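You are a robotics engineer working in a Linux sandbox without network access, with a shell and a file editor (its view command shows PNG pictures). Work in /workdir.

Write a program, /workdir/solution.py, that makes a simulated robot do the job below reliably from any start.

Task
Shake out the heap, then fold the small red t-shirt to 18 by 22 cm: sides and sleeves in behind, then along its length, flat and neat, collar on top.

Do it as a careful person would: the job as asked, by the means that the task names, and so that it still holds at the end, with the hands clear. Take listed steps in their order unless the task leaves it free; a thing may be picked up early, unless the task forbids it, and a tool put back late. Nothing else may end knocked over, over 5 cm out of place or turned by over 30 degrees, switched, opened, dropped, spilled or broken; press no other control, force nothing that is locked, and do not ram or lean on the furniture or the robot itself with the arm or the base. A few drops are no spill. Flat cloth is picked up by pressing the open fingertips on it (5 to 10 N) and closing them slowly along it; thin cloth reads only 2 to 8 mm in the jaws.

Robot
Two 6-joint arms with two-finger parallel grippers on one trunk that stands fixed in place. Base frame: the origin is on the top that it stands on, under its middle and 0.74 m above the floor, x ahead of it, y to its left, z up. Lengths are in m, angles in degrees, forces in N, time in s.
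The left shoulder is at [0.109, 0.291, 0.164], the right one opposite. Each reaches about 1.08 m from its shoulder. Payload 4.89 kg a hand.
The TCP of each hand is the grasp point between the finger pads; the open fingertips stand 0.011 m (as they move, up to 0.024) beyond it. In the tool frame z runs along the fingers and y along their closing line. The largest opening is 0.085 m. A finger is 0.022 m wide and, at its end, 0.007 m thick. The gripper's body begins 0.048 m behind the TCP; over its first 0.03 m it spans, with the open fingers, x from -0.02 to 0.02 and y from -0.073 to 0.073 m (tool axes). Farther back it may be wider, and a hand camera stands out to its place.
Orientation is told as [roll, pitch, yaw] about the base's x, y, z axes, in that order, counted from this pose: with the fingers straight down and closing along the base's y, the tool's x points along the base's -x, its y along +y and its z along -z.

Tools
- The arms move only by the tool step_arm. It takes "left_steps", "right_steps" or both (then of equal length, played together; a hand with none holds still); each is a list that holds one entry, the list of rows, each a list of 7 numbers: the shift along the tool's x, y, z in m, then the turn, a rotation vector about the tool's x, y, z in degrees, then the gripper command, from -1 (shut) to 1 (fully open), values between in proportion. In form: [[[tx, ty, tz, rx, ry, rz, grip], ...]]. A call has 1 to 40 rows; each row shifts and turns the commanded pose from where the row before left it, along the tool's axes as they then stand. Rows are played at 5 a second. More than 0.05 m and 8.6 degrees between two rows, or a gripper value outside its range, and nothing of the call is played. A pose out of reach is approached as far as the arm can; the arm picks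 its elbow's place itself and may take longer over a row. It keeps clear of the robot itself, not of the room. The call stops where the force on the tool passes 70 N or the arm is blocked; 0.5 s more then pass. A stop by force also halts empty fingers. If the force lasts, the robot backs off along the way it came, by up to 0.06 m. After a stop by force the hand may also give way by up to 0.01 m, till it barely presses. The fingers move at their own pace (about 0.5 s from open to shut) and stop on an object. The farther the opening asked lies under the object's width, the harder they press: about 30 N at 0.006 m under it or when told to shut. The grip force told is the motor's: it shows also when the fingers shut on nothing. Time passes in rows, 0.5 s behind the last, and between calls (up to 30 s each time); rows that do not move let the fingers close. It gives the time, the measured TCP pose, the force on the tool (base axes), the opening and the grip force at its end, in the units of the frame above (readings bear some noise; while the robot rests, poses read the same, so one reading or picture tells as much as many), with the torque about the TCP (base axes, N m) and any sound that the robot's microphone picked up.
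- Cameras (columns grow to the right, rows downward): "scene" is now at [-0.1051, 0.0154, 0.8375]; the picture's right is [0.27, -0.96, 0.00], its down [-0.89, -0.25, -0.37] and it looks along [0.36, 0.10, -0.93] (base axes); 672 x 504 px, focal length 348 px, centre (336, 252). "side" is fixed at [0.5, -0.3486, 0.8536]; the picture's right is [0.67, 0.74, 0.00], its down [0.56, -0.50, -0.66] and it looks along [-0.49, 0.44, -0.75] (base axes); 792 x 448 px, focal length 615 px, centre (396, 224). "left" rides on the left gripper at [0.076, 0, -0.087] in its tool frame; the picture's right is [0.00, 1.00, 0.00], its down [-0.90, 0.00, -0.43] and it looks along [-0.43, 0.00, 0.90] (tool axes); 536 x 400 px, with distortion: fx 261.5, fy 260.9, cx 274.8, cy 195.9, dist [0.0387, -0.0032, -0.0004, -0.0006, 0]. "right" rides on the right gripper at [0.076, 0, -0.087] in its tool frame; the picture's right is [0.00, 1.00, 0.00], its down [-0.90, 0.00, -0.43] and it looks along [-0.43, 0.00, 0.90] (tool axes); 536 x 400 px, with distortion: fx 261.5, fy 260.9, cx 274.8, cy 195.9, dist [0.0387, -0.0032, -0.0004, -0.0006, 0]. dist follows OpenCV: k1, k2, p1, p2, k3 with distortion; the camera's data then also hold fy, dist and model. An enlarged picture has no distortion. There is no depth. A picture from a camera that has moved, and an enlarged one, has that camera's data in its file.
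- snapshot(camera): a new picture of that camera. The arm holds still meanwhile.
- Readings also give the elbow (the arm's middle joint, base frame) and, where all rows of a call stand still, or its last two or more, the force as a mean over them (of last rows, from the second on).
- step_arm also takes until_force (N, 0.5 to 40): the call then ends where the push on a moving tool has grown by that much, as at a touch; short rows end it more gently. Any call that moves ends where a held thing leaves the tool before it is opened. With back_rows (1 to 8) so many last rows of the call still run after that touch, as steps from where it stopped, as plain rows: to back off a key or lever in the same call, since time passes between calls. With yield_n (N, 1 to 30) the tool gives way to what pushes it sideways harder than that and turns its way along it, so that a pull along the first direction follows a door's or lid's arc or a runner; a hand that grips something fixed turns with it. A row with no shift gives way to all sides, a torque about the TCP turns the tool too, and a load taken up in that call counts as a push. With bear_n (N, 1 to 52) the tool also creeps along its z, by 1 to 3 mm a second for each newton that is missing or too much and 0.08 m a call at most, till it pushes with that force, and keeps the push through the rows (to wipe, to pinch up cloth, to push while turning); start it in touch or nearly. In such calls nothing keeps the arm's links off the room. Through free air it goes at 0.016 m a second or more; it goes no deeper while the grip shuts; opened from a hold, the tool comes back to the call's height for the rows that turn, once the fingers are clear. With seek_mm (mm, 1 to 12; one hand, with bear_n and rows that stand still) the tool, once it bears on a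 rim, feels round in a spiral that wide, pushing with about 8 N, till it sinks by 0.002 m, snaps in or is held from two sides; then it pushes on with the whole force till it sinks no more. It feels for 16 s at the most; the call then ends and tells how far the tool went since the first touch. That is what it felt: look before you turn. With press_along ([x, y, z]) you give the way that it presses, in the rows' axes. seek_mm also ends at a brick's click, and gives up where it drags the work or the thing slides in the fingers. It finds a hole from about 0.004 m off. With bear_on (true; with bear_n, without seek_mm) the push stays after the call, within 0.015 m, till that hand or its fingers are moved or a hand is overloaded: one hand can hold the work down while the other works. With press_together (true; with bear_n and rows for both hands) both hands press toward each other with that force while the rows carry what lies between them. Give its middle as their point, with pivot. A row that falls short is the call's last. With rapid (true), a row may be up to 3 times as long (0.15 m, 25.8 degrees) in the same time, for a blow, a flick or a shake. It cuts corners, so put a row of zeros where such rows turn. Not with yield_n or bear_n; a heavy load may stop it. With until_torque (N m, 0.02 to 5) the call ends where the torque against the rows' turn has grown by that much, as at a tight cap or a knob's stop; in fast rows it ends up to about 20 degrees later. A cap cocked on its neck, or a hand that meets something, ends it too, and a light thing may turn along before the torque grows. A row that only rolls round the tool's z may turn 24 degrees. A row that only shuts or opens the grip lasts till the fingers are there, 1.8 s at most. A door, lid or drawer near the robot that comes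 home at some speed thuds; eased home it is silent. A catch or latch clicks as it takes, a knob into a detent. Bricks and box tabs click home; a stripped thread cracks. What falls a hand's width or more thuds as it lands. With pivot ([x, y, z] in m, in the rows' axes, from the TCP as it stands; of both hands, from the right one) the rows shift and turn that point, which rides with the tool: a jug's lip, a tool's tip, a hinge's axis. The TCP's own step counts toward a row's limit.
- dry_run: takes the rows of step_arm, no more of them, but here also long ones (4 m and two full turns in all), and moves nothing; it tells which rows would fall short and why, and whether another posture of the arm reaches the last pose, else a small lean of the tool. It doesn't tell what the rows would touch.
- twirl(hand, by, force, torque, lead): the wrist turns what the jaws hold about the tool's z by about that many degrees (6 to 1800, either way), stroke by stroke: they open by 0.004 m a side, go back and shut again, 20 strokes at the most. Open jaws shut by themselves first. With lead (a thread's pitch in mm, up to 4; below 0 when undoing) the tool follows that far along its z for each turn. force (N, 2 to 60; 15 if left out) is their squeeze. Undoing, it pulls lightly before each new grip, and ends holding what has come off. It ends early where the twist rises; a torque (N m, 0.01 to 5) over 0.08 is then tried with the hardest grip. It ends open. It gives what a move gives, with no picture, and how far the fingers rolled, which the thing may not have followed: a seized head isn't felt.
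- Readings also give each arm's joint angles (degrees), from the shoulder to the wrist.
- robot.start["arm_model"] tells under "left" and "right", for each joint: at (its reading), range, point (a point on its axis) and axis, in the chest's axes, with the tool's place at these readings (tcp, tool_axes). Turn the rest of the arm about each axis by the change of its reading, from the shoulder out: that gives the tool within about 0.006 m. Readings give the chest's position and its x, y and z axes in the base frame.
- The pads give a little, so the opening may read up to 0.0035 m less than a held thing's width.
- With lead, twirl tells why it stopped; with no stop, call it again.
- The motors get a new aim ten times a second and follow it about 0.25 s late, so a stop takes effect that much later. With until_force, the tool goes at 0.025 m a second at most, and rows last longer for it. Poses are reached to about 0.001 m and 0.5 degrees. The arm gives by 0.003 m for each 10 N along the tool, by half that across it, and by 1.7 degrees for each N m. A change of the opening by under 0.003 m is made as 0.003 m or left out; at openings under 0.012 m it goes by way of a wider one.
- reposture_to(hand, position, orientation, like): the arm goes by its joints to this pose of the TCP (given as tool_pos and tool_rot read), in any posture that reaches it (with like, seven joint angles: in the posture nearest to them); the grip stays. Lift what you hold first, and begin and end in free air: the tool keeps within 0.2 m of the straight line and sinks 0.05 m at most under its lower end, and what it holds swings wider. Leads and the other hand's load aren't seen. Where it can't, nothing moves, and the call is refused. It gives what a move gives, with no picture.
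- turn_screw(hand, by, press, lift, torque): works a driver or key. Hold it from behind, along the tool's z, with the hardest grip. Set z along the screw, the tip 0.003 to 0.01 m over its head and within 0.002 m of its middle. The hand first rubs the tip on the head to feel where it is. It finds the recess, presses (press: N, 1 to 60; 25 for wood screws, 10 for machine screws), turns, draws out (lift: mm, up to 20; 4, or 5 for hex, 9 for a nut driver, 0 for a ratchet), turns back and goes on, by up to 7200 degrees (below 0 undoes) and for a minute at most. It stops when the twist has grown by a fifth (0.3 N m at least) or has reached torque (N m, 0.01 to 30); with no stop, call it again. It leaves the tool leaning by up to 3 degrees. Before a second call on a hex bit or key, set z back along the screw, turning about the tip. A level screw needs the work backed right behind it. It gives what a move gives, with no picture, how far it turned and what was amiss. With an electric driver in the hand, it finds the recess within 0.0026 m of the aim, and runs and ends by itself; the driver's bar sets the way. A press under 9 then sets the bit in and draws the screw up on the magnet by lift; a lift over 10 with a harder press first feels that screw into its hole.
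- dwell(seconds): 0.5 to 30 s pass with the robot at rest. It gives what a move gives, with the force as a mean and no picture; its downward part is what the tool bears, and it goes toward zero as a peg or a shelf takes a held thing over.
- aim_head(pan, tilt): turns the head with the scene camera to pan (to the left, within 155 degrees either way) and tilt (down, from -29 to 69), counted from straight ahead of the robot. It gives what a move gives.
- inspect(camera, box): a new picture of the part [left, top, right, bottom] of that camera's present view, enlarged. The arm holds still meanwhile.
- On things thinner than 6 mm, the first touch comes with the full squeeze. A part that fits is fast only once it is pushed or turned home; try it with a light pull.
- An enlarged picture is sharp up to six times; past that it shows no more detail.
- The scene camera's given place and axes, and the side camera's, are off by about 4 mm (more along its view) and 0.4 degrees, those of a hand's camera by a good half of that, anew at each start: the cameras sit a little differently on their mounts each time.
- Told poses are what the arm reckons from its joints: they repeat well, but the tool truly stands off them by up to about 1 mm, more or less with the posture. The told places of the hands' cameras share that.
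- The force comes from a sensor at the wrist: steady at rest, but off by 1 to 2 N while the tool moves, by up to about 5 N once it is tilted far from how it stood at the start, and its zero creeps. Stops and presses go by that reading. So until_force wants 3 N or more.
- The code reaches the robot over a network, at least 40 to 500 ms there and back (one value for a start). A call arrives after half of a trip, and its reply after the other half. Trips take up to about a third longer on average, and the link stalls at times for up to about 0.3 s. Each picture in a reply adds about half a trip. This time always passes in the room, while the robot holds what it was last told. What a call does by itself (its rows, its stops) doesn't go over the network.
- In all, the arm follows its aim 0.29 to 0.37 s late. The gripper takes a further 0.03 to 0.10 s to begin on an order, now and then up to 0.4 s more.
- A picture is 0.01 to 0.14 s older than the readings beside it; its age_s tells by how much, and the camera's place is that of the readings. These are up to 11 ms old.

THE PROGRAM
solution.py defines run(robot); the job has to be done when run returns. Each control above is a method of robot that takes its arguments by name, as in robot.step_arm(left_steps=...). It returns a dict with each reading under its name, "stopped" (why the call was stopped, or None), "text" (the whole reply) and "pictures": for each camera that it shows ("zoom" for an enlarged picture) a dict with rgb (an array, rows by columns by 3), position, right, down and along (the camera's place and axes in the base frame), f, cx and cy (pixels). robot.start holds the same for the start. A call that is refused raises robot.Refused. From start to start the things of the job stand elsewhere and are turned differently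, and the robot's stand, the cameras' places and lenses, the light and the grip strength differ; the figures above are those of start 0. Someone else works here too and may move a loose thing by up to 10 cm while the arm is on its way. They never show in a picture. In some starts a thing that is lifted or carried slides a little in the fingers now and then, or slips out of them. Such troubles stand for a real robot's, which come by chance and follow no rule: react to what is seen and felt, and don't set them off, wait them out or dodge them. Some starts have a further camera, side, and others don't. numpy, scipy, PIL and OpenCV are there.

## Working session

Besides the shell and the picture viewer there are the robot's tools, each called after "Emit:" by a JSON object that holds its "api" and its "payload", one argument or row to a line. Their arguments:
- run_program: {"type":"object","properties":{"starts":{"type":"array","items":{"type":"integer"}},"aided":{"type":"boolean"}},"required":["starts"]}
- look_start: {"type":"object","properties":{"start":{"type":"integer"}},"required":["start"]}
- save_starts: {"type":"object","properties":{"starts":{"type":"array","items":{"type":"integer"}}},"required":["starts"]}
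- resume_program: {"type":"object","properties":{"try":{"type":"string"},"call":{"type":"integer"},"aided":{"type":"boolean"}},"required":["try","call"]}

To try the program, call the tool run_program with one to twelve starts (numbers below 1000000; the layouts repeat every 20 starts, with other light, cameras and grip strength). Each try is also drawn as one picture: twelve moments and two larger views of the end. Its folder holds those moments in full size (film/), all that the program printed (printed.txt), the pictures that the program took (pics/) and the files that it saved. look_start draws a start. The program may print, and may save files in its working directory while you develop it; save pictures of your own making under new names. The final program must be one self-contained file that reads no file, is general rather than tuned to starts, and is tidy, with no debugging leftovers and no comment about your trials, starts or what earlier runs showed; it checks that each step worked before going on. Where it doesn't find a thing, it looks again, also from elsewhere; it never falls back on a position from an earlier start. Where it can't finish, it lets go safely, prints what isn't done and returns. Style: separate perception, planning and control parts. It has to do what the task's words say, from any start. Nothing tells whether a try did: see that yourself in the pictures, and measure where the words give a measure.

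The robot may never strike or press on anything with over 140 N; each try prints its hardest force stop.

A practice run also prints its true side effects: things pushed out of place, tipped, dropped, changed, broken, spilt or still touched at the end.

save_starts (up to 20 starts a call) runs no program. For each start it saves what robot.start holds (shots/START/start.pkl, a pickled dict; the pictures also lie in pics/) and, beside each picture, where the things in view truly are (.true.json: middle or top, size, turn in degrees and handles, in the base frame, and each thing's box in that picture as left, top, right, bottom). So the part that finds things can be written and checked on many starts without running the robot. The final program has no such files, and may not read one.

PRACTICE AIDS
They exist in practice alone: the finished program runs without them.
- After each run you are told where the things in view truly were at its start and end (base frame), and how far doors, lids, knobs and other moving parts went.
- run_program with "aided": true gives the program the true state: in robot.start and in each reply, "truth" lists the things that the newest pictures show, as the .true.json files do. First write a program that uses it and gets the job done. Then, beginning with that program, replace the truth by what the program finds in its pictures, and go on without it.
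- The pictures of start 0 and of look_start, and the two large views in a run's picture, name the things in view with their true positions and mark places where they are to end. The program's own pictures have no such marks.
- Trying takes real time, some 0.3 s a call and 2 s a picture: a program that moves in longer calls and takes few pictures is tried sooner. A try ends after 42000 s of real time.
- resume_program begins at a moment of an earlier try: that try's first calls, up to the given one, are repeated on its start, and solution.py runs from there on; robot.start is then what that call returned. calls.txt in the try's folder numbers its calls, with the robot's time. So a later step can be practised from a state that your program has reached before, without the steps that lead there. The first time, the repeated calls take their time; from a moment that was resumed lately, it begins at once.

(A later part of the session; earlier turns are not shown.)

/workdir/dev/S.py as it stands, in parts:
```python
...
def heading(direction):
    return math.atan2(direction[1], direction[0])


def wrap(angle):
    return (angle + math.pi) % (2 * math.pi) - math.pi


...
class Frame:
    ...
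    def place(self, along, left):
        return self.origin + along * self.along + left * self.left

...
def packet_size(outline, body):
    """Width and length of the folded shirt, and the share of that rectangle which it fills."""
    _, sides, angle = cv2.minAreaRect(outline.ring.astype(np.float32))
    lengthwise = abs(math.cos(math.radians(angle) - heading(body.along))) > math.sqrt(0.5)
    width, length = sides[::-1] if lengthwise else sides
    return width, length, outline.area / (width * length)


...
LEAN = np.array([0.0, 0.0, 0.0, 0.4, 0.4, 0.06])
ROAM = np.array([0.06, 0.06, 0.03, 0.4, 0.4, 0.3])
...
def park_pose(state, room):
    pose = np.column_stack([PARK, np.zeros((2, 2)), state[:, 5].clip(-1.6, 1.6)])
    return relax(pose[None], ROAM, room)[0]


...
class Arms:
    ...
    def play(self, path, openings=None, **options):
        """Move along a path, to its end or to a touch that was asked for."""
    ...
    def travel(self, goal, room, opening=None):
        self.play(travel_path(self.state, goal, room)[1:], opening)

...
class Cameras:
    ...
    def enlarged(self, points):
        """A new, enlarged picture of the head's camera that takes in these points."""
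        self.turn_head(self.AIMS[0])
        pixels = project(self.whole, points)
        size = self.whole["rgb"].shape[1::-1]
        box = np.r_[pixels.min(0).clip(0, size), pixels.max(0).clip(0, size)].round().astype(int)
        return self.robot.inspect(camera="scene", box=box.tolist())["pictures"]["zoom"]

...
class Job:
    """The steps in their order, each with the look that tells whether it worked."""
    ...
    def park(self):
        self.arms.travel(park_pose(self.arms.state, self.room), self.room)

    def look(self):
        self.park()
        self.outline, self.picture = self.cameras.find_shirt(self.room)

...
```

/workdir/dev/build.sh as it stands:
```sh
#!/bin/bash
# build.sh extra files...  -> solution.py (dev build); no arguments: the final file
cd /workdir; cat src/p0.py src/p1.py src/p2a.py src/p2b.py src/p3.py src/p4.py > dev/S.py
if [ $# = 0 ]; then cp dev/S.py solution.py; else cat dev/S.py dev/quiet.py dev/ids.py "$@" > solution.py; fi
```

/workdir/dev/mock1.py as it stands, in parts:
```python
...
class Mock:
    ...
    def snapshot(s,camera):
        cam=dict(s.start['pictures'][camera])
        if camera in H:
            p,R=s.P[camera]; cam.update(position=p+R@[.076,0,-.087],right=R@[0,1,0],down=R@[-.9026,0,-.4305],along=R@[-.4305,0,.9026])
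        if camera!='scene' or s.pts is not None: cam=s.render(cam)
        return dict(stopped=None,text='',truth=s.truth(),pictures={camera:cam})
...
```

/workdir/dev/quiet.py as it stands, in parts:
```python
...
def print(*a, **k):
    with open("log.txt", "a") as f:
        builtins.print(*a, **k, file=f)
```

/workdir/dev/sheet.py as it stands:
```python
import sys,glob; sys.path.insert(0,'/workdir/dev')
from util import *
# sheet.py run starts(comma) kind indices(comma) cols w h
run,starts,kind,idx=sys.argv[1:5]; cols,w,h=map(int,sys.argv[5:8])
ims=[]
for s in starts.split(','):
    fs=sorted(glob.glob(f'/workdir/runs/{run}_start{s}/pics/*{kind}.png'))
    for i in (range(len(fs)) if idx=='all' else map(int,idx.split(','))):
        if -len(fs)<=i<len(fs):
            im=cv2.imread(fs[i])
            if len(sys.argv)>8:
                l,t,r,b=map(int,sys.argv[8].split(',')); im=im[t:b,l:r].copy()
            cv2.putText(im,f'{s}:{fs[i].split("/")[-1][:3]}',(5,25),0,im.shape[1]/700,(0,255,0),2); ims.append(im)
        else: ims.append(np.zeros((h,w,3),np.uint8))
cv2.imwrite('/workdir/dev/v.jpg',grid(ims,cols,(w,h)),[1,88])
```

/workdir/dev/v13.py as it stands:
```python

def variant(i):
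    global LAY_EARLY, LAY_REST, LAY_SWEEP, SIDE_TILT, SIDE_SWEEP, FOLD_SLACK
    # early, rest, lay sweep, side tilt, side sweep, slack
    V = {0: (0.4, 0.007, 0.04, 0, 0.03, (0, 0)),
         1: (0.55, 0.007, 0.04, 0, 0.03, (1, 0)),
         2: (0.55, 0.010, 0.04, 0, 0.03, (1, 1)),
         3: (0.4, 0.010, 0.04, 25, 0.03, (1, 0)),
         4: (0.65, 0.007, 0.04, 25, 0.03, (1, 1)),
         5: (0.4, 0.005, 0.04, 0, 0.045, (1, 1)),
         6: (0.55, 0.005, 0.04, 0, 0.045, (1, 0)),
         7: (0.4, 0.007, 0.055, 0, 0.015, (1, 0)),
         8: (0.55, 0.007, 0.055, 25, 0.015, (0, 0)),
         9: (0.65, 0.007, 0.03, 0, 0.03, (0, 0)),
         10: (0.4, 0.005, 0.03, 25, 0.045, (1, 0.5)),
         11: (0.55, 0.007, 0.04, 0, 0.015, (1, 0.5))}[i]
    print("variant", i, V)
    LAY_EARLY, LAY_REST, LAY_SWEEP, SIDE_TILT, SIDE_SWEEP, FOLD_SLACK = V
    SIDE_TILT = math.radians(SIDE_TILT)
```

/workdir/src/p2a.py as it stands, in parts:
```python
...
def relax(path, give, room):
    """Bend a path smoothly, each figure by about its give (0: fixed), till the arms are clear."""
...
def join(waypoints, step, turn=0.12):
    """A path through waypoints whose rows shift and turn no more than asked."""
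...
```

```bash
cd /workdir; export OMP_NUM_THREADS=1; sed -i 's/11: (0.55, 0.007, 0.04, 0, 0.015, (1, 0.5))}\[i\]/11: (0.55, 0.007, 0.04, 0, 0.015, (1, 0.5))}[i % 12]/' dev/v13.py; dev/build.sh dev/tap.py dev/log.py dev/v13.py; mkdir -p /tmp/m1; (cd /tmp/m0; rm -f log.txt; FACE=0 python3 /workdir/dev/mock1.py 0 2 4 7 8 10 12 13 15 16 18 >out.txt 2>&1) & (cd /tmp/m1; rm -f log.txt; FACE=1 python3 /workdir/dev/mock1.py 1 3 5 6 9 11 14 17 19 > out.txt 2>&1); wait; cat /tmp/m?/out.txt | cut -c1-150 | awk '!/tight/||n++<12'; grep -h "Trying\|Setback\|folded\|Not done" /tmp/m?/log.txt | sort | uniq -c; grep -v "^   \|^#" /tmp/m1/log.txt | head -28 | cut -c1-250
```

```text
== mock 0 clock 128.6
== mock 2 clock 128.0
== mock 4 clock 132.0
== mock 7 clock 127.4
== mock 8 clock 132.6
== mock 10 clock 132.2
== mock 12 clock 127.2
== mock 13 clock 128.4
== mock 15 clock 127.8
== mock 16 clock 127.6
== mock 18 clock 127.6
== mock 1 clock 166.4
== mock 3 clock 166.6
== mock 5 clock 164.6
== mock 6 clock 167.6
== mock 9 clock 166.8
== mock 11 clock 165.0
== mock 14 clock 167.0
== mock 17 clock 167.0
== mock 19 clock 165.0
      2 The shirt is folded to 17.4 by 23.4 cm
      4 The shirt is folded to 17.4 by 23.5 cm
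      7 The shirt is folded to 17.5 by 23.5 cm
      3 The shirt is folded to 17.5 by 23.6 cm
      3 The shirt is folded to 17.6 by 23.5 cm
      1 The shirt is folded to 17.6 by 23.6 cm
variant 1 (0.55, 0.007, 0.04, 0, 0.03, (1, 0))
shirt     [0.186 0.004] [0.709 0.705] len 0.148 area 0.0261 [[0.008, 0.08], [0.008, 0.08]]
plan_pinch ([[0.1888, 0.1476], [0.296, -0.0332]], [[0.0, 0.0, 86.0], [0.0, 0.0, -61.0]], 'end', [[0.324, 0.156, 0.352], [0.364, -0.051, 0.352]], [[0.0, 0.0, 67.0], [0.0, 0.0, -80.0]], 'lean', np.float64(0.0)) cpu 0.0
cloth_shift ([0.0, 0.0], 0.951) cpu 0.0
hanging_length (np.float64(0.292), 'span', np.float64(0.445)) cpu 0.0
lay_path ([[0.53, 0.262, 0.007], [0.53, -0.182, 0.007]], [[0.0, 0.0, 56.0], [15.0, 1.0, -91.0]], 'ymax', np.float64(0.05), 'lean', np.float64(21.0)) cpu 0.0
shirt hem    [0.242 0.042] [0.997 0.076] len 0.300 area 0.0943 [[0.284, 0.194], [0.258, -0.226]]
plan_pinch ([[0.2541, 0.1821], [0.2581, -0.0974]], [[0.0, -0.0, 91.0], [0.0, 1.0, 91.0]], 'end', [[0.512, -0.067, 0.106], [0.192, -0.067, 0.106]], [[1.0, -1.0, 0.0], [-5.0, 7.0, 0.0]], 'lean', np.float64(17.0)) cpu 0.3
cloth_shift ([0.001, 0.0], 0.979) cpu 0.0
hanging_length (np.float64(0.429), 'span', np.float64(0.28)) cpu 0.0
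lay_path ([[0.492, -0.16, 0.007], [0.212, -0.16, 0.007]], [[0.0, -0.0, 0.0], [1.0, 3.0, 0.0]], 'ymax', np.float64(0.34), 'lean', np.float64(16.0)) cpu 0.0
front_seam 0.05 cpu 0.0
shirt hem open  smooth [ 0.34  -0.162] [-0.019  1.   ] len 0.427 area 0.1318 [[0.31, 0.21], [0.309, -0.212]]
plan_pinch ([[0.4802, -0.1464], [0.2006, -0.1511]], [[0.0, 3.0, -179.0], [0.0, 10.0, 1.0]], 'end', [[0.192, -0.067, 0.106], [0.512, -0.067, 0.106]], [[-0.0, 1.0, -0.0], [2.0, 2.0, 180.0]], 'lean', np.float64(29.0)) cpu 1.1
cloth_shift ([0.001, 0.0], 0.982) cpu 0.0
hanging_length (np.float64(0.43), 'span', np.float64(0.281)) cpu 0.0
lay_path ([[0.212, -0.16, 0.007], [0.492, -0.16, 0.007]], [[0.0, 0.0, 0.0], [5.0, 3.0, 180.0]], 'ymax', np.float64(0.34), 'lean', np.float64(29.0)) cpu 0.0
front_seam 0.0 cpu 0.0
shirt hem open down smooth [ 0.346 -0.165] [-0.012  1.   ] len 0.427 area 0.1318 [[0.31, 0.212], [0.311, -0.211]]
plan_pinch ([[0.145, 0.1423], [0.2046, -0.1507]], [[0.0, 0.0, -89.0], [0.0, -5.0, -89.0]], 'end', [[0.337, 0.145, 0.012], [0.284, -0.15, 0.01]], [[0.0, 0.0, -89.0], [0.0, -0.0, -89.0]], 'lean', np.float64(15.0)) cpu 0.0
plan_pinch ([[0.5399, 0.1477], [0.4883, -0.1473]], [[0.0, 0.0, -89.0], [0.0, 0.0, -89.0]], 'end', [[0.348, 0.145, 0.012], [0.407, -0.148, 0.01]], [[0.0, 0.0, -89.0], [0.0, 0.0, -89.0]], 'lean', np.float64(0.0)) cpu 0.0
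plan_pinch ([[0.145, 0.1423], [0.2046, -0.1507]], [[0.0, 0.0, -89.0], [0.0, -5.0, -89.0]], 'end', [[0.337, 0.145, 0.012], [0.284, -0.15, 0.01]], [[0.0, 0.0, -89.0], [0.0, -0.0, -89.0]], 'lean', np.float64(15.0)) cpu 0.0
cloth_shift ([0.001, 0.0], 0.962) cpu 0.0
look_for misfit 0.0007 moved [0. 0.] turn 0.0 edges [93, 93, 92, 92, 92] [153, 153, 150, 151, 193] along [-0.001 -0.001  0.42   0.427]
plan_pinch ([[0.54, 0.1472], [0.4884, -0.1473]], [[0.0, 0.0, -89.0], [0.0, 0.0, -89.0]], 'end', [[0.342, 0.145, 0.018], [0.401, -0.148, 0.01]], [[0.0, 0.0, -89.0], [0.0, 0.0, -89.0]], 'lean', np.float64(0.0)) cpu 0.0
cloth_shift ([0.0, 0.001], 0.953) cpu 0.0
look_for misfit 0.0007 moved [-0. -0.] turn -0.1 edges [93, 93, 93, 93, 93] [90, 90, 90, 90, 89] along [-0.001 -0.     0.421  0.427]
plan_pinch ([[0.2723, 0.2457], [0.4083, 0.2485]], [[0.0, 0.0, 1.0], [0.0, 10.0, 1.0]], 'end', [[0.276, -0.093, 0.02], [0.412, -0.093, 0.02]], [[-8.0, -5.0, 1.0], [6.0, 3.0, 1.0]], 'lean', np.float64(10.0)) cpu 0.5
```

```bash
cd /workdir; cat > dev/tail13.py <<'E'

_check = Job.check_packet
def check_packet(s, body):
    def close():
        c = s.outline.centre
        s.cameras.enlarged([[*(c + [a, b]), 0] for a in (-.15, .15) for b in (-.17, .17)])
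    def side_view():
        c = s.outline.centre
        q = park_pose(s.arms.state, s.room); q[0] = [c[0], c[1] + 0.30, 0.08, -0.5, 0, math.pi / 2]
        s.arms.travel(relax(q[None], ROAM, s.room)[0], s.room, 0.085); s.cameras.snapshot("left")
    try:
        _check(s, body)
    except Setback as e:
        print("CHECK FAILED", e)
    close()
    try:
        side_view(); s.park()
        st, poses = s.arms.state, []
        line = [np.r_[body.place(a, 0), z] for a, z in ((0.17, 0.08), (0.17, 0.035), (0.11, 0.024), (0.05, 0.018), (0.01, 0.016), (-0.02, 0.016))]
        for p in line:
            q = st.copy(); q[1] = [*p, 0, 0, wrap(2 * (heading(body.left) - math.pi / 2)) / 2]; poses.append(q)
        path = relax(join(poses, 0.015), LEAN, s.room)
        s.arms.travel(path[0], s.room, 0.085)
        s.arms.play(path[1:])
        s.look(); packet_size(s.outline, body); close(); side_view(); s.park()
    except Setback as e:
        print("TAIL FAILED", e)
Job.check_packet = check_packet
MOST_LIFTS = 6
E
export OMP_NUM_THREADS=1; dev/build.sh dev/tap.py dev/log.py dev/v13.py dev/tail13.py; cd /tmp/m0; rm -f log.txt; FACE=0 python3 /workdir/dev/mock1.py 0 10; grep -h "Trying\|Setback\|folded\|Not done\|FAILED" log.txt; tail -22 log.txt | cut -c1-170
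```

```text
== mock 0 clock 152.2
== mock 10 clock 155.0
The shirt is folded to 17.4 by 23.5 cm
The shirt is folded to 17.5 by 23.6 cm
      r [0.45, -0.3, 0.2447] [0.0, -0.0, 0.5] F [0.0, 0.0, 0.0] w 0.085 0.0
#72 step_arm 16 {} real 0 clock 142.8 
      l [0.45, 0.41, 0.2447] [0.0, 0.0, 89.9] F [0.0, 0.0, 0.0] w 0.085 0.0
      r [0.3608, -0.0001, 0.1047] [0.0, 0.0, -89.7] F [0.0, 0.0, 0.0] w 0.085 0.0
#73 step_arm 18 {} real 0 clock 147.2 
      l [0.45, 0.41, 0.2447] [0.0, 0.0, 89.9] F [0.0, 0.0, 0.0] w 0.085 0.0
      r [0.3617, -0.19, 0.0407] [0.0, 0.0, -89.7] F [0.0, 0.0, 0.0] w 0.085 0.0
#74 step_arm 10 {} real 0 clock 150.0 
      l [0.45, 0.41, 0.2447] [0.0, 0.0, 89.9] F [0.0, 0.0, 0.0] w 0.085 0.0
      r [0.45, -0.3, 0.2447] [0.0, 0.0, -89.7] F [0.0, 0.0, 0.0] w 0.085 0.0
#75 inspect  {'camera': 'scene', 'box': [200, 186, 479, 451]} real 0 clock None 
   TRUTH {'own_corners': [[0.393, -0.172, 0.0], [0.325, -0.172, 0.0], [0.316, -0.022, 0.0], [0.399, -0.023, 0.0]], 'neck': [np.float64(0.363), np.float64(-0.113), 0]}
packet_size [0.1845, 0.2356, 0.9993] cpu 0.0
#76 inspect  {'camera': 'scene', 'box': [318, 246, 452, 364]} real 0 clock None 
   TRUTH {'own_corners': [[0.393, -0.172, 0.0], [0.325, -0.172, 0.0], [0.316, -0.022, 0.0], [0.399, -0.023, 0.0]], 'neck': [np.float64(0.363), np.float64(-0.113), 0]}
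#77 step_arm 8 {} real 0 clock 152.4 
      l [0.3479, 0.2464, 0.1052] [-24.0, 0.3, 89.9] F [0.0, 0.0, 0.0] w 0.085 0.0
      r [0.45, -0.3, 0.2447] [0.0, 0.0, -89.7] F [0.0, 0.0, 0.0] w 0.085 0.0
#78 snapshot  {'camera': 'left'} real 0 clock None 
#79 step_arm 9 {} real 0 clock 155.0 
      l [0.45, 0.41, 0.2447] [0.0, 0.0, 89.9] F [0.0, 0.0, 0.0] w 0.085 0.0
      r [0.45, -0.3, 0.2447] [0.0, 0.0, -89.7] F [0.0, 0.0, 0.0] w 0.085 0.0
```

```bash
cd /workdir; sed -i 's|q\[0\] = \[c\[0\], c\[1\] + 0.30, 0.08, -0.5, 0, math.pi / 2\]|q[0] = [c[0], c[1] + 0.15, 0.05, 0, -0.6, -math.pi / 2]|' dev/tail13.py; export OMP_NUM_THREADS=1; dev/build.sh dev/tap.py dev/log.py dev/v13.py dev/tail13.py; cd /tmp/m0; rm -f log.txt; FACE=0 python3 /workdir/dev/mock1.py 0 10 4; grep -h "Trying\|Setback\|folded\|Not done\|FAILED" log.txt; tail -7 log.txt | cut -c1-170
```

```text
== mock 0 clock 154.4
== mock 10 clock 157.4
== mock 4 clock 159.8
The shirt is folded to 17.4 by 23.5 cm
The shirt is folded to 17.5 by 23.6 cm
The shirt is folded to 17.6 by 23.5 cm
#77 step_arm 12 {} real 0 clock 156.4 
      l [0.3466, 0.0981, 0.0704] [0.0, -34.4, -90.0] F [0.0, 0.0, 0.0] w 0.085 0.1
      r [0.45, -0.3, 0.2447] [0.0, -0.0, -89.9] F [0.0, 0.0, 0.0] w 0.085 0.0
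#78 snapshot  {'camera': 'left'} real 0 clock None 
#79 step_arm 13 {} real 0 clock 159.8 
      l [0.45, 0.41, 0.2447] [-0.0, 0.0, -90.0] F [0.0, 0.0, 0.0] w 0.085 0.1
      r [0.45, -0.3, 0.2447] [0.0, -0.0, -89.9] F [0.0, 0.0, 0.0] w 0.085 0.0
```

Emit:
{"api": "run_program", "payload": {
  "starts": [0,1,2,3,4,5,6,7,8,9,10,11],
  "aided": true
}}

```text
start 0: the program ran to its end; ended at 180 s after 79 calls; force stops 0; side effects: none; picture: runs/013_start0/film.png
truly, at the start (base frame, m): small red t-shirt middle [0.188, 0.07, 0.032], its own corners (two of the hem, then the upper outer ends) [[0.109, 0.066, 0.001], [0.181, 0.075, 0.001], [0.237, -0.028, 0.001], [0.133, 0.147, 0.001]], the middle of its top edge [0.272, 0.048, 0.005], 20% lying open; welcome sign middle [0.567, -0.114, 0.025], turned -90.0 degrees
truly, at the end (base frame, m): small red t-shirt middle [0.321, -0.072, 0.014], its own corners (two of the hem, then the upper outer ends) [[0.329, -0.176, 0.005], [0.29, -0.19, 0.011], [0.348, -0.021, 0.019], [0.33, -0.1, 0.014]], the middle of its top edge [0.305, -0.175, 0.024], 28% lying open; ironing basket middle [0.41, -0.398, 0.045], turned -1.0 degrees; welcome sign middle [0.567, -0.114, 0.025], turned -90.0 degrees

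start 1: the program ran to its end; ended at 238 s after 94 calls; force stops 0; side effects: none; picture: runs/013_start1/film.png
truly, at the start (base frame, m): small red t-shirt middle [0.232, 0.052, 0.032], its own corners (two of the hem, then the upper outer ends) [[0.311, 0.056, 0.001], [0.239, 0.047, 0.001], [0.183, 0.15, 0.001], [0.287, -0.025, 0.001]], the middle of its top edge [0.148, 0.074, 0.005], 20% lying open; welcome sign middle [0.617, -0.114, 0.025], turned -90.0 degrees; ironing basket middle [0.472, -0.413, 0.045], turned 2.0 degrees
truly, at the end (base frame, m): small red t-shirt middle [0.346, -0.089, 0.014], its own corners (two of the hem, then the upper outer ends) [[0.378, -0.192, 0.008], [0.34, -0.192, 0.007], [0.398, -0.081, 0.022], [0.369, -0.066, 0.01]], the middle of its top edge [0.352, -0.182, 0.021], 26% lying open; ironing basket middle [0.472, -0.413, 0.045], turned 2.0 degrees; welcome sign middle [0.617, -0.114, 0.025], turned -90.0 degrees

start 2: the program ran to its end; ended at 194 s after 79 calls; force stops 0; side effects: none; picture: runs/013_start2/film.png
truly, at the start (base frame, m): small red t-shirt middle [0.238, 0.07, 0.032], its own corners (two of the hem, then the upper outer ends) [[0.159, 0.066, 0.001], [0.231, 0.075, 0.001], [0.287, -0.028, 0.001], [0.183, 0.147, 0.001]], the middle of its top edge [0.322, 0.048, 0.005], 20% lying open; welcome sign middle [0.617, -0.114, 0.025], turned -90.0 degrees
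truly, at the end (base frame, m): small red t-shirt middle [0.349, -0.075, 0.015], its own corners (two of the hem, then the upper outer ends) [[0.374, -0.194, 0.013], [0.312, -0.186, 0.014], [0.318, -0.04, 0.013], [0.383, -0.027, 0.014]], the middle of its top edge [0.344, -0.182, 0.011], 29% lying open; ironing basket middle [0.454, -0.409, 0.045], turned 0.0 degrees; welcome sign middle [0.617, -0.114, 0.025], turned -90.0 degrees

start 3: the program ran to its end; ended at 343 s after 133 calls; force stops 0; side effects: none; picture: runs/013_start3/film.png
truly, at the start (base frame, m): small red t-shirt middle [0.232, 0.052, 0.032], its own corners (two of the hem, then the upper outer ends) [[0.311, 0.056, 0.001], [0.239, 0.047, 0.001], [0.183, 0.15, 0.001], [0.287, -0.025, 0.001]], the middle of its top edge [0.148, 0.074, 0.005], 20% lying open; welcome sign middle [0.617, -0.114, 0.025], turned -90.0 degrees
truly, at the end (base frame, m): small red t-shirt middle [0.361, -0.055, 0.014], its own corners (two of the hem, then the upper outer ends) [[0.403, -0.168, 0.017], [0.339, -0.166, 0.018], [0.312, -0.066, 0.019], [0.399, -0.036, 0.017]], the middle of its top edge [0.362, -0.148, 0.009], 27% lying open; ironing basket middle [0.517, -0.411, 0.045], turned 0.0 degrees; welcome sign middle [0.617, -0.114, 0.025], turned -90.0 degrees

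start 4: the program ran to its end; ended at 376 s after 139 calls; force stops 0; side effects: none; picture: runs/013_start4/film.png
truly, at the start (base frame, m): small red t-shirt middle [0.238, 0.07, 0.032], its own corners (two of the hem, then the upper outer ends) [[0.159, 0.066, 0.001], [0.231, 0.075, 0.001], [0.287, -0.028, 0.001], [0.183, 0.147, 0.001]], the middle of its top edge [0.322, 0.048, 0.005], 20% lying open; welcome sign middle [0.617, -0.114, 0.025], turned -90.0 degrees; ironing basket middle [0.507, -0.414, 0.045], turned -1.0 degrees
truly, at the end (base frame, m): small red t-shirt middle [0.33, -0.074, 0.014], its own corners (two of the hem, then the upper outer ends) [[0.397, -0.187, 0.021], [0.299, -0.208, 0.017], [0.292, -0.059, 0.023], [0.335, -0.06, 0.014]], the middle of its top edge [0.345, -0.155, 0.017], 29% lying open; ironing basket middle [0.507, -0.414, 0.045], turned -1.0 degrees; welcome sign middle [0.617, -0.114, 0.025], turned -90.0 degrees

start 5: the program ran to its end; ended at 221 s after 94 calls; force stops 0; side effects: none; picture: runs/013_start5/film.png
truly, at the start (base frame, m): small red t-shirt middle [0.232, 0.052, 0.032], its own corners (two of the hem, then the upper outer ends) [[0.311, 0.056, 0.001], [0.239, 0.047, 0.001], [0.183, 0.15, 0.001], [0.287, -0.025, 0.001]], the middle of its top edge [0.148, 0.074, 0.005], 20% lying open; welcome sign middle [0.617, -0.114, 0.025], turned -90.0 degrees
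truly, at the end (base frame, m): small red t-shirt middle [0.343, -0.061, 0.014], its own corners (two of the hem, then the upper outer ends) [[0.363, -0.191, 0.014], [0.316, -0.183, 0.014], [0.359, -0.045, 0.025], [0.389, -0.03, 0.014]], the middle of its top edge [0.335, -0.153, 0.01], 28% lying open; ironing basket middle [0.517, -0.411, 0.045], turned 0.0 degrees; welcome sign middle [0.617, -0.114, 0.025], turned -90.0 degrees

start 6: the program ran to its end; ended at 254 s after 95 calls; force stops 0; side effects: none; picture: runs/013_start6/film.png
truly, at the start (base frame, m): small red t-shirt middle [0.182, 0.052, 0.032], its own corners (two of the hem, then the upper outer ends) [[0.261, 0.056, 0.001], [0.189, 0.047, 0.001], [0.133, 0.15, 0.001], [0.237, -0.025, 0.001]], the middle of its top edge [0.098, 0.074, 0.005], 20% lying open; welcome sign middle [0.567, -0.114, 0.025], turned -90.0 degrees; ironing basket middle [0.472, -0.401, 0.045], turned 1.0 degrees
truly, at the end (base frame, m): small red t-shirt middle [0.304, -0.079, 0.014], its own corners (two of the hem, then the upper outer ends) [[0.327, -0.176, 0.024], [0.275, -0.184, 0.007], [0.348, -0.077, 0.028], [0.326, -0.081, 0.017]], the middle of its top edge [0.29, -0.168, 0.014], 28% lying open; ironing basket middle [0.472, -0.401, 0.045], turned 1.0 degrees; welcome sign middle [0.567, -0.114, 0.025], turned -90.0 degrees

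start 7: the program ran to its end; ended at 196 s after 80 calls; force stops 0; side effects: none; picture: runs/013_start7/film.png
truly, at the start (base frame, m): small red t-shirt middle [0.238, 0.07, 0.032], its own corners (two of the hem, then the upper outer ends) [[0.159, 0.066, 0.001], [0.231, 0.075, 0.001], [0.287, -0.028, 0.001], [0.183, 0.147, 0.001]], the middle of its top edge [0.322, 0.048, 0.005], 20% lying open; welcome sign middle [0.617, -0.114, 0.025], turned -90.0 degrees
truly, at the end (base frame, m): small red t-shirt middle [0.364, -0.075, 0.015], its own corners (two of the hem, then the upper outer ends) [[0.394, -0.186, 0.016], [0.338, -0.187, 0.018], [0.399, -0.081, 0.023], [0.423, -0.023, 0.018]], the middle of its top edge [0.353, -0.174, 0.01], 27% lying open; ironing basket middle [0.524, -0.415, 0.045], turned -1.0 degrees; welcome sign middle [0.617, -0.114, 0.025], turned -90.0 degrees

start 8: the program ran to its end; ended at 211 s after 80 calls; force stops 0; side effects: none; picture: runs/013_start8/film.png
truly, at the start (base frame, m): small red t-shirt middle [0.188, 0.07, 0.032], its own corners (two of the hem, then the upper outer ends) [[0.109, 0.066, 0.001], [0.181, 0.075, 0.001], [0.237, -0.028, 0.001], [0.133, 0.147, 0.001]], the middle of its top edge [0.272, 0.048, 0.005], 20% lying open; welcome sign middle [0.567, -0.114, 0.025], turned -90.0 degrees
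truly, at the end (base frame, m): small red t-shirt middle [0.304, -0.07, 0.015], its own corners (two of the hem, then the upper outer ends) [[0.34, -0.188, 0.015], [0.273, -0.19, 0.014], [0.244, -0.008, 0.009], [0.335, -0.036, 0.014]], the middle of its top edge [0.293, -0.169, 0.028], 29% lying open; ironing basket middle [0.467, -0.411, 0.045], turned 0.0 degrees; welcome sign middle [0.567, -0.114, 0.025], turned -90.0 degrees

start 9: the program ran to its end; ended at 224 s after 94 calls; force stops 0; side effects: none; picture: runs/013_start9/film.png
truly, at the start (base frame, m): small red t-shirt middle [0.232, 0.052, 0.032], its own corners (two of the hem, then the upper outer ends) [[0.311, 0.056, 0.001], [0.239, 0.047, 0.001], [0.183, 0.15, 0.001], [0.287, -0.025, 0.001]], the middle of its top edge [0.148, 0.074, 0.005], 20% lying open; welcome sign middle [0.617, -0.114, 0.025], turned -90.0 degrees
truly, at the end (base frame, m): small red t-shirt middle [0.343, -0.078, 0.014], its own corners (two of the hem, then the upper outer ends) [[0.362, -0.186, 0.017], [0.335, -0.18, 0.016], [0.365, -0.084, 0.029], [0.38, -0.028, 0.009]], the middle of its top edge [0.357, -0.181, 0.017], 24% lying open; ironing basket middle [0.517, -0.411, 0.045], turned 0.0 degrees; welcome sign middle [0.617, -0.114, 0.025], turned -90.0 degrees

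start 10: the program ran to its end; ended at 214 s after 79 calls; force stops 0; side effects: none; picture: runs/013_start10/film.png
truly, at the start (base frame, m): small red t-shirt middle [0.288, 0.07, 0.032], its own corners (two of the hem, then the upper outer ends) [[0.209, 0.065, 0.001], [0.281, 0.074, 0.001], [0.337, -0.028, 0.001], [0.233, 0.147, 0.001]], the middle of its top edge [0.372, 0.048, 0.005], 20% lying open; welcome sign middle [0.667, -0.114, 0.025], turned -90.0 degrees; ironing basket middle [0.567, -0.411, 0.045], turned 0.0 degrees
truly, at the end (base frame, m): small red t-shirt middle [0.349, -0.074, 0.015], its own corners (two of the hem, then the upper outer ends) [[0.402, -0.191, 0.012], [0.34, -0.19, 0.017], [0.383, -0.091, 0.014], [0.338, -0.067, 0.006]], the middle of its top edge [0.31, -0.139, 0.015], 31% lying open; ironing basket middle [0.567, -0.411, 0.045], turned 0.0 degrees; welcome sign middle [0.667, -0.114, 0.025], turned -90.0 degrees

start 11: the program ran to its end; ended at 307 s after 125 calls; force stops 0; side effects: none; picture: runs/013_start11/film.png
truly, at the start (base frame, m): small red t-shirt middle [0.232, 0.052, 0.032], its own corners (two of the hem, then the upper outer ends) [[0.311, 0.056, 0.001], [0.239, 0.047, 0.001], [0.183, 0.15, 0.001], [0.287, -0.025, 0.001]], the middle of its top edge [0.148, 0.074, 0.005], 20% lying open; welcome sign middle [0.617, -0.114, 0.025], turned -90.0 degrees; ironing basket middle [0.512, -0.404, 0.045], turned -1.0 degrees
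truly, at the end (base frame, m): small red t-shirt middle [0.336, -0.055, 0.015], its own corners (two of the hem, then the upper outer ends) [[0.38, -0.173, 0.018], [0.307, -0.174, 0.016], [0.274, -0.019, 0.022], [0.382, -0.025, 0.018]], the middle of its top edge [0.341, -0.147, 0.006], 27% lying open; ironing basket middle [0.512, -0.404, 0.045], turned -1.0 degrees; welcome sign middle [0.617, -0.114, 0.025], turned -90.0 degrees
```

```bash
cd /workdir; for i in 0 1 2 3 4 5 6 7 8 9 10 11; do f=runs/013_start$i/log.txt; grep "^variant\|Trying\|Setback\|folded\|Not done\|FAILED\|^packet" $f | cut -c1-150; grep TRUTH $f | grep -o "'top_z': [0-9.]*\|'lies_open': [0-9.]*" | awk '{print $2}' | paste -d/ - - | uniq | tr '\n' ' '; echo; done; python3 dev/sheet.py 013 0,1,2,3,4,5,6,7,8,9,10,11 zoom -3 4 480 400
```

```text
variant 0 (0.4, 0.007, 0.04, 0, 0.03, (0, 0))
packet_size [0.2058, 0.2189, 0.9552] cpu 0.0
The shirt is folded to 19.6 by 21.9 cm
packet_size [0.2054, 0.2192, 0.9559] cpu 0.0
0.111/0.2 0.541/0.14 0.027/0.69 0.543/0.12 0.034/0.93 0.039/0.71 0.039/0.52 0.043/0.28 
variant 1 (0.55, 0.007, 0.04, 0, 0.03, (1, 0))
packet_size [0.1918, 0.2165, 0.9337] cpu 0.0
The shirt is folded to 18.2 by 21.6 cm
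packet_size [0.1918, 0.2167, 0.9331] cpu 0.0
0.111/0.2 0.536/0.12 0.034/0.65 0.539/0.12 0.027/0.92 0.546/0.1 0.026/0.95 0.026/0.72 0.031/0.49 0.037/0.26 
variant 2 (0.55, 0.01, 0.04, 0, 0.03, (1, 1))
packet_size [0.2188, 0.2168, 0.9413] cpu 0.0
CHECK FAILED the packet measures 20.9 by 21.7 cm and fills 94% of that
packet_size [0.2188, 0.2166, 0.9429] cpu 0.0
0.111/0.2 0.54/0.14 0.028/0.66 0.544/0.11 0.033/0.93 0.032/0.73 0.036/0.54 0.047/0.29 
variant 3 (0.4, 0.01, 0.04, 25, 0.03, (1, 0))
Trying again: a hand has pinched no cloth
packet_size [0.1883, 0.2201, 0.9678] cpu 0.0
The shirt is folded to 17.8 by 22.0 cm
packet_size [0.1882, 0.2199, 0.9692] cpu 0.0
0.111/0.2 0.538/0.13 0.035/0.64 0.538/0.12 0.022/0.96 0.541/0.1 0.03/0.94 0.541/0.11 0.034/0.94 0.538/0.11 0.033/0.94 0.038/0.72 0.042/0.49 0.041/0.51 0.037/0.27 
variant 4 (0.65, 0.007, 0.04, 25, 0.03, (1, 1))
packet_size [0.2006, 0.2227, 0.9249] cpu 0.0
The shirt is folded to 19.1 by 22.3 cm
packet_size [0.2007, 0.2224, 0.9256] cpu 0.0
0.111/0.2 0.538/0.13 0.032/0.64 0.546/0.12 0.035/0.91 0.543/0.11 0.029/0.94 0.544/0.1 0.03/0.93 0.541/0.1 0.032/0.94 0.539/0.1 0.03/0.93 0.036/0.72 0.036/0.5 0.039/0.29 
variant 5 (0.4, 0.005, 0.04, 0, 0.045, (1, 1))
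packet_size [0.2092, 0.2243, 0.942] cpu 0.0
The shirt is folded to 19.9 by 22.4 cm
packet_size [0.2092, 0.2243, 0.9427] cpu 0.0
0.111/0.2 0.538/0.14 0.034/0.64 0.538/0.12 0.021/0.95 0.539/0.1 0.032/0.96 0.031/0.74 0.043/0.53 0.044/0.28 
variant 6 (0.55, 0.005, 0.04, 0, 0.045, (1, 0))
packet_size [0.1976, 0.2205, 0.9603] cpu 0.0
The shirt is folded to 18.8 by 22.1 cm
packet_size [0.1974, 0.2207, 0.9612] cpu 0.0
0.111/0.2 0.538/0.13 0.034/0.64 0.538/0.13 0.025/0.94 0.543/0.11 0.033/0.95 0.033/0.7 0.04/0.51 0.045/0.28 0.039/0.28 
variant 7 (0.4, 0.007, 0.055, 0, 0.015, (1, 0))
packet_size [0.204, 0.2122, 0.9523] cpu 0.0
The shirt is folded to 19.4 by 21.2 cm
packet_size [0.204, 0.2122, 0.9531] cpu 0.0
0.111/0.2 0.543/0.15 0.031/0.68 0.542/0.11 0.028/0.94 0.031/0.7 0.042/0.52 0.048/0.27 
variant 8 (0.55, 0.007, 0.055, 25, 0.015, (0, 0))
packet_size [0.2082, 0.2221, 0.9309] cpu 0.0
The shirt is folded to 19.8 by 22.2 cm
packet_size [0.2082, 0.2221, 0.9311] cpu 0.0
0.111/0.2 0.542/0.14 0.031/0.68 0.542/0.11 0.028/0.92 0.032/0.69 0.036/0.53 0.047/0.29 
variant 9 (0.65, 0.007, 0.03, 0, 0.03, (0, 0))
packet_size [0.1845, 0.2161, 0.9268] cpu 0.0
The shirt is folded to 17.5 by 21.6 cm
packet_size [0.1847, 0.2163, 0.9251] cpu 0.0
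0.111/0.2 0.54/0.14 0.034/0.64 0.537/0.13 0.035/0.89 0.542/0.11 0.03/0.95 0.029/0.75 0.039/0.49 0.037/0.24 
variant 10 (0.4, 0.005, 0.03, 25, 0.045, (1, 0.5))
packet_size [0.208, 0.2352, 0.92] cpu 0.0
The shirt is folded to 19.8 by 23.5 cm
packet_size [0.2079, 0.2351, 0.9189] cpu 0.0
0.111/0.2 0.54/0.14 0.03/0.67 0.543/0.12 0.03/0.94 0.034/0.71 0.032/0.51 0.064/0.31 0.052/0.31 
variant 11 (0.55, 0.007, 0.04, 0, 0.015, (1, 0.5))
packet_size [0.1866, 0.2159, 0.9659] cpu 0.0
The shirt is folded to 17.7 by 21.6 cm
packet_size [0.1867, 0.216, 0.9656] cpu 0.0
0.111/0.2 0.539/0.15 0.04/0.64 0.539/0.13 0.032/0.87 0.538/0.1 0.034/0.92 0.541/0.11 0.03/0.95 0.539/0.12 0.031/0.94 0.033/0.74 0.035/0.51 0.042/0.27 
```

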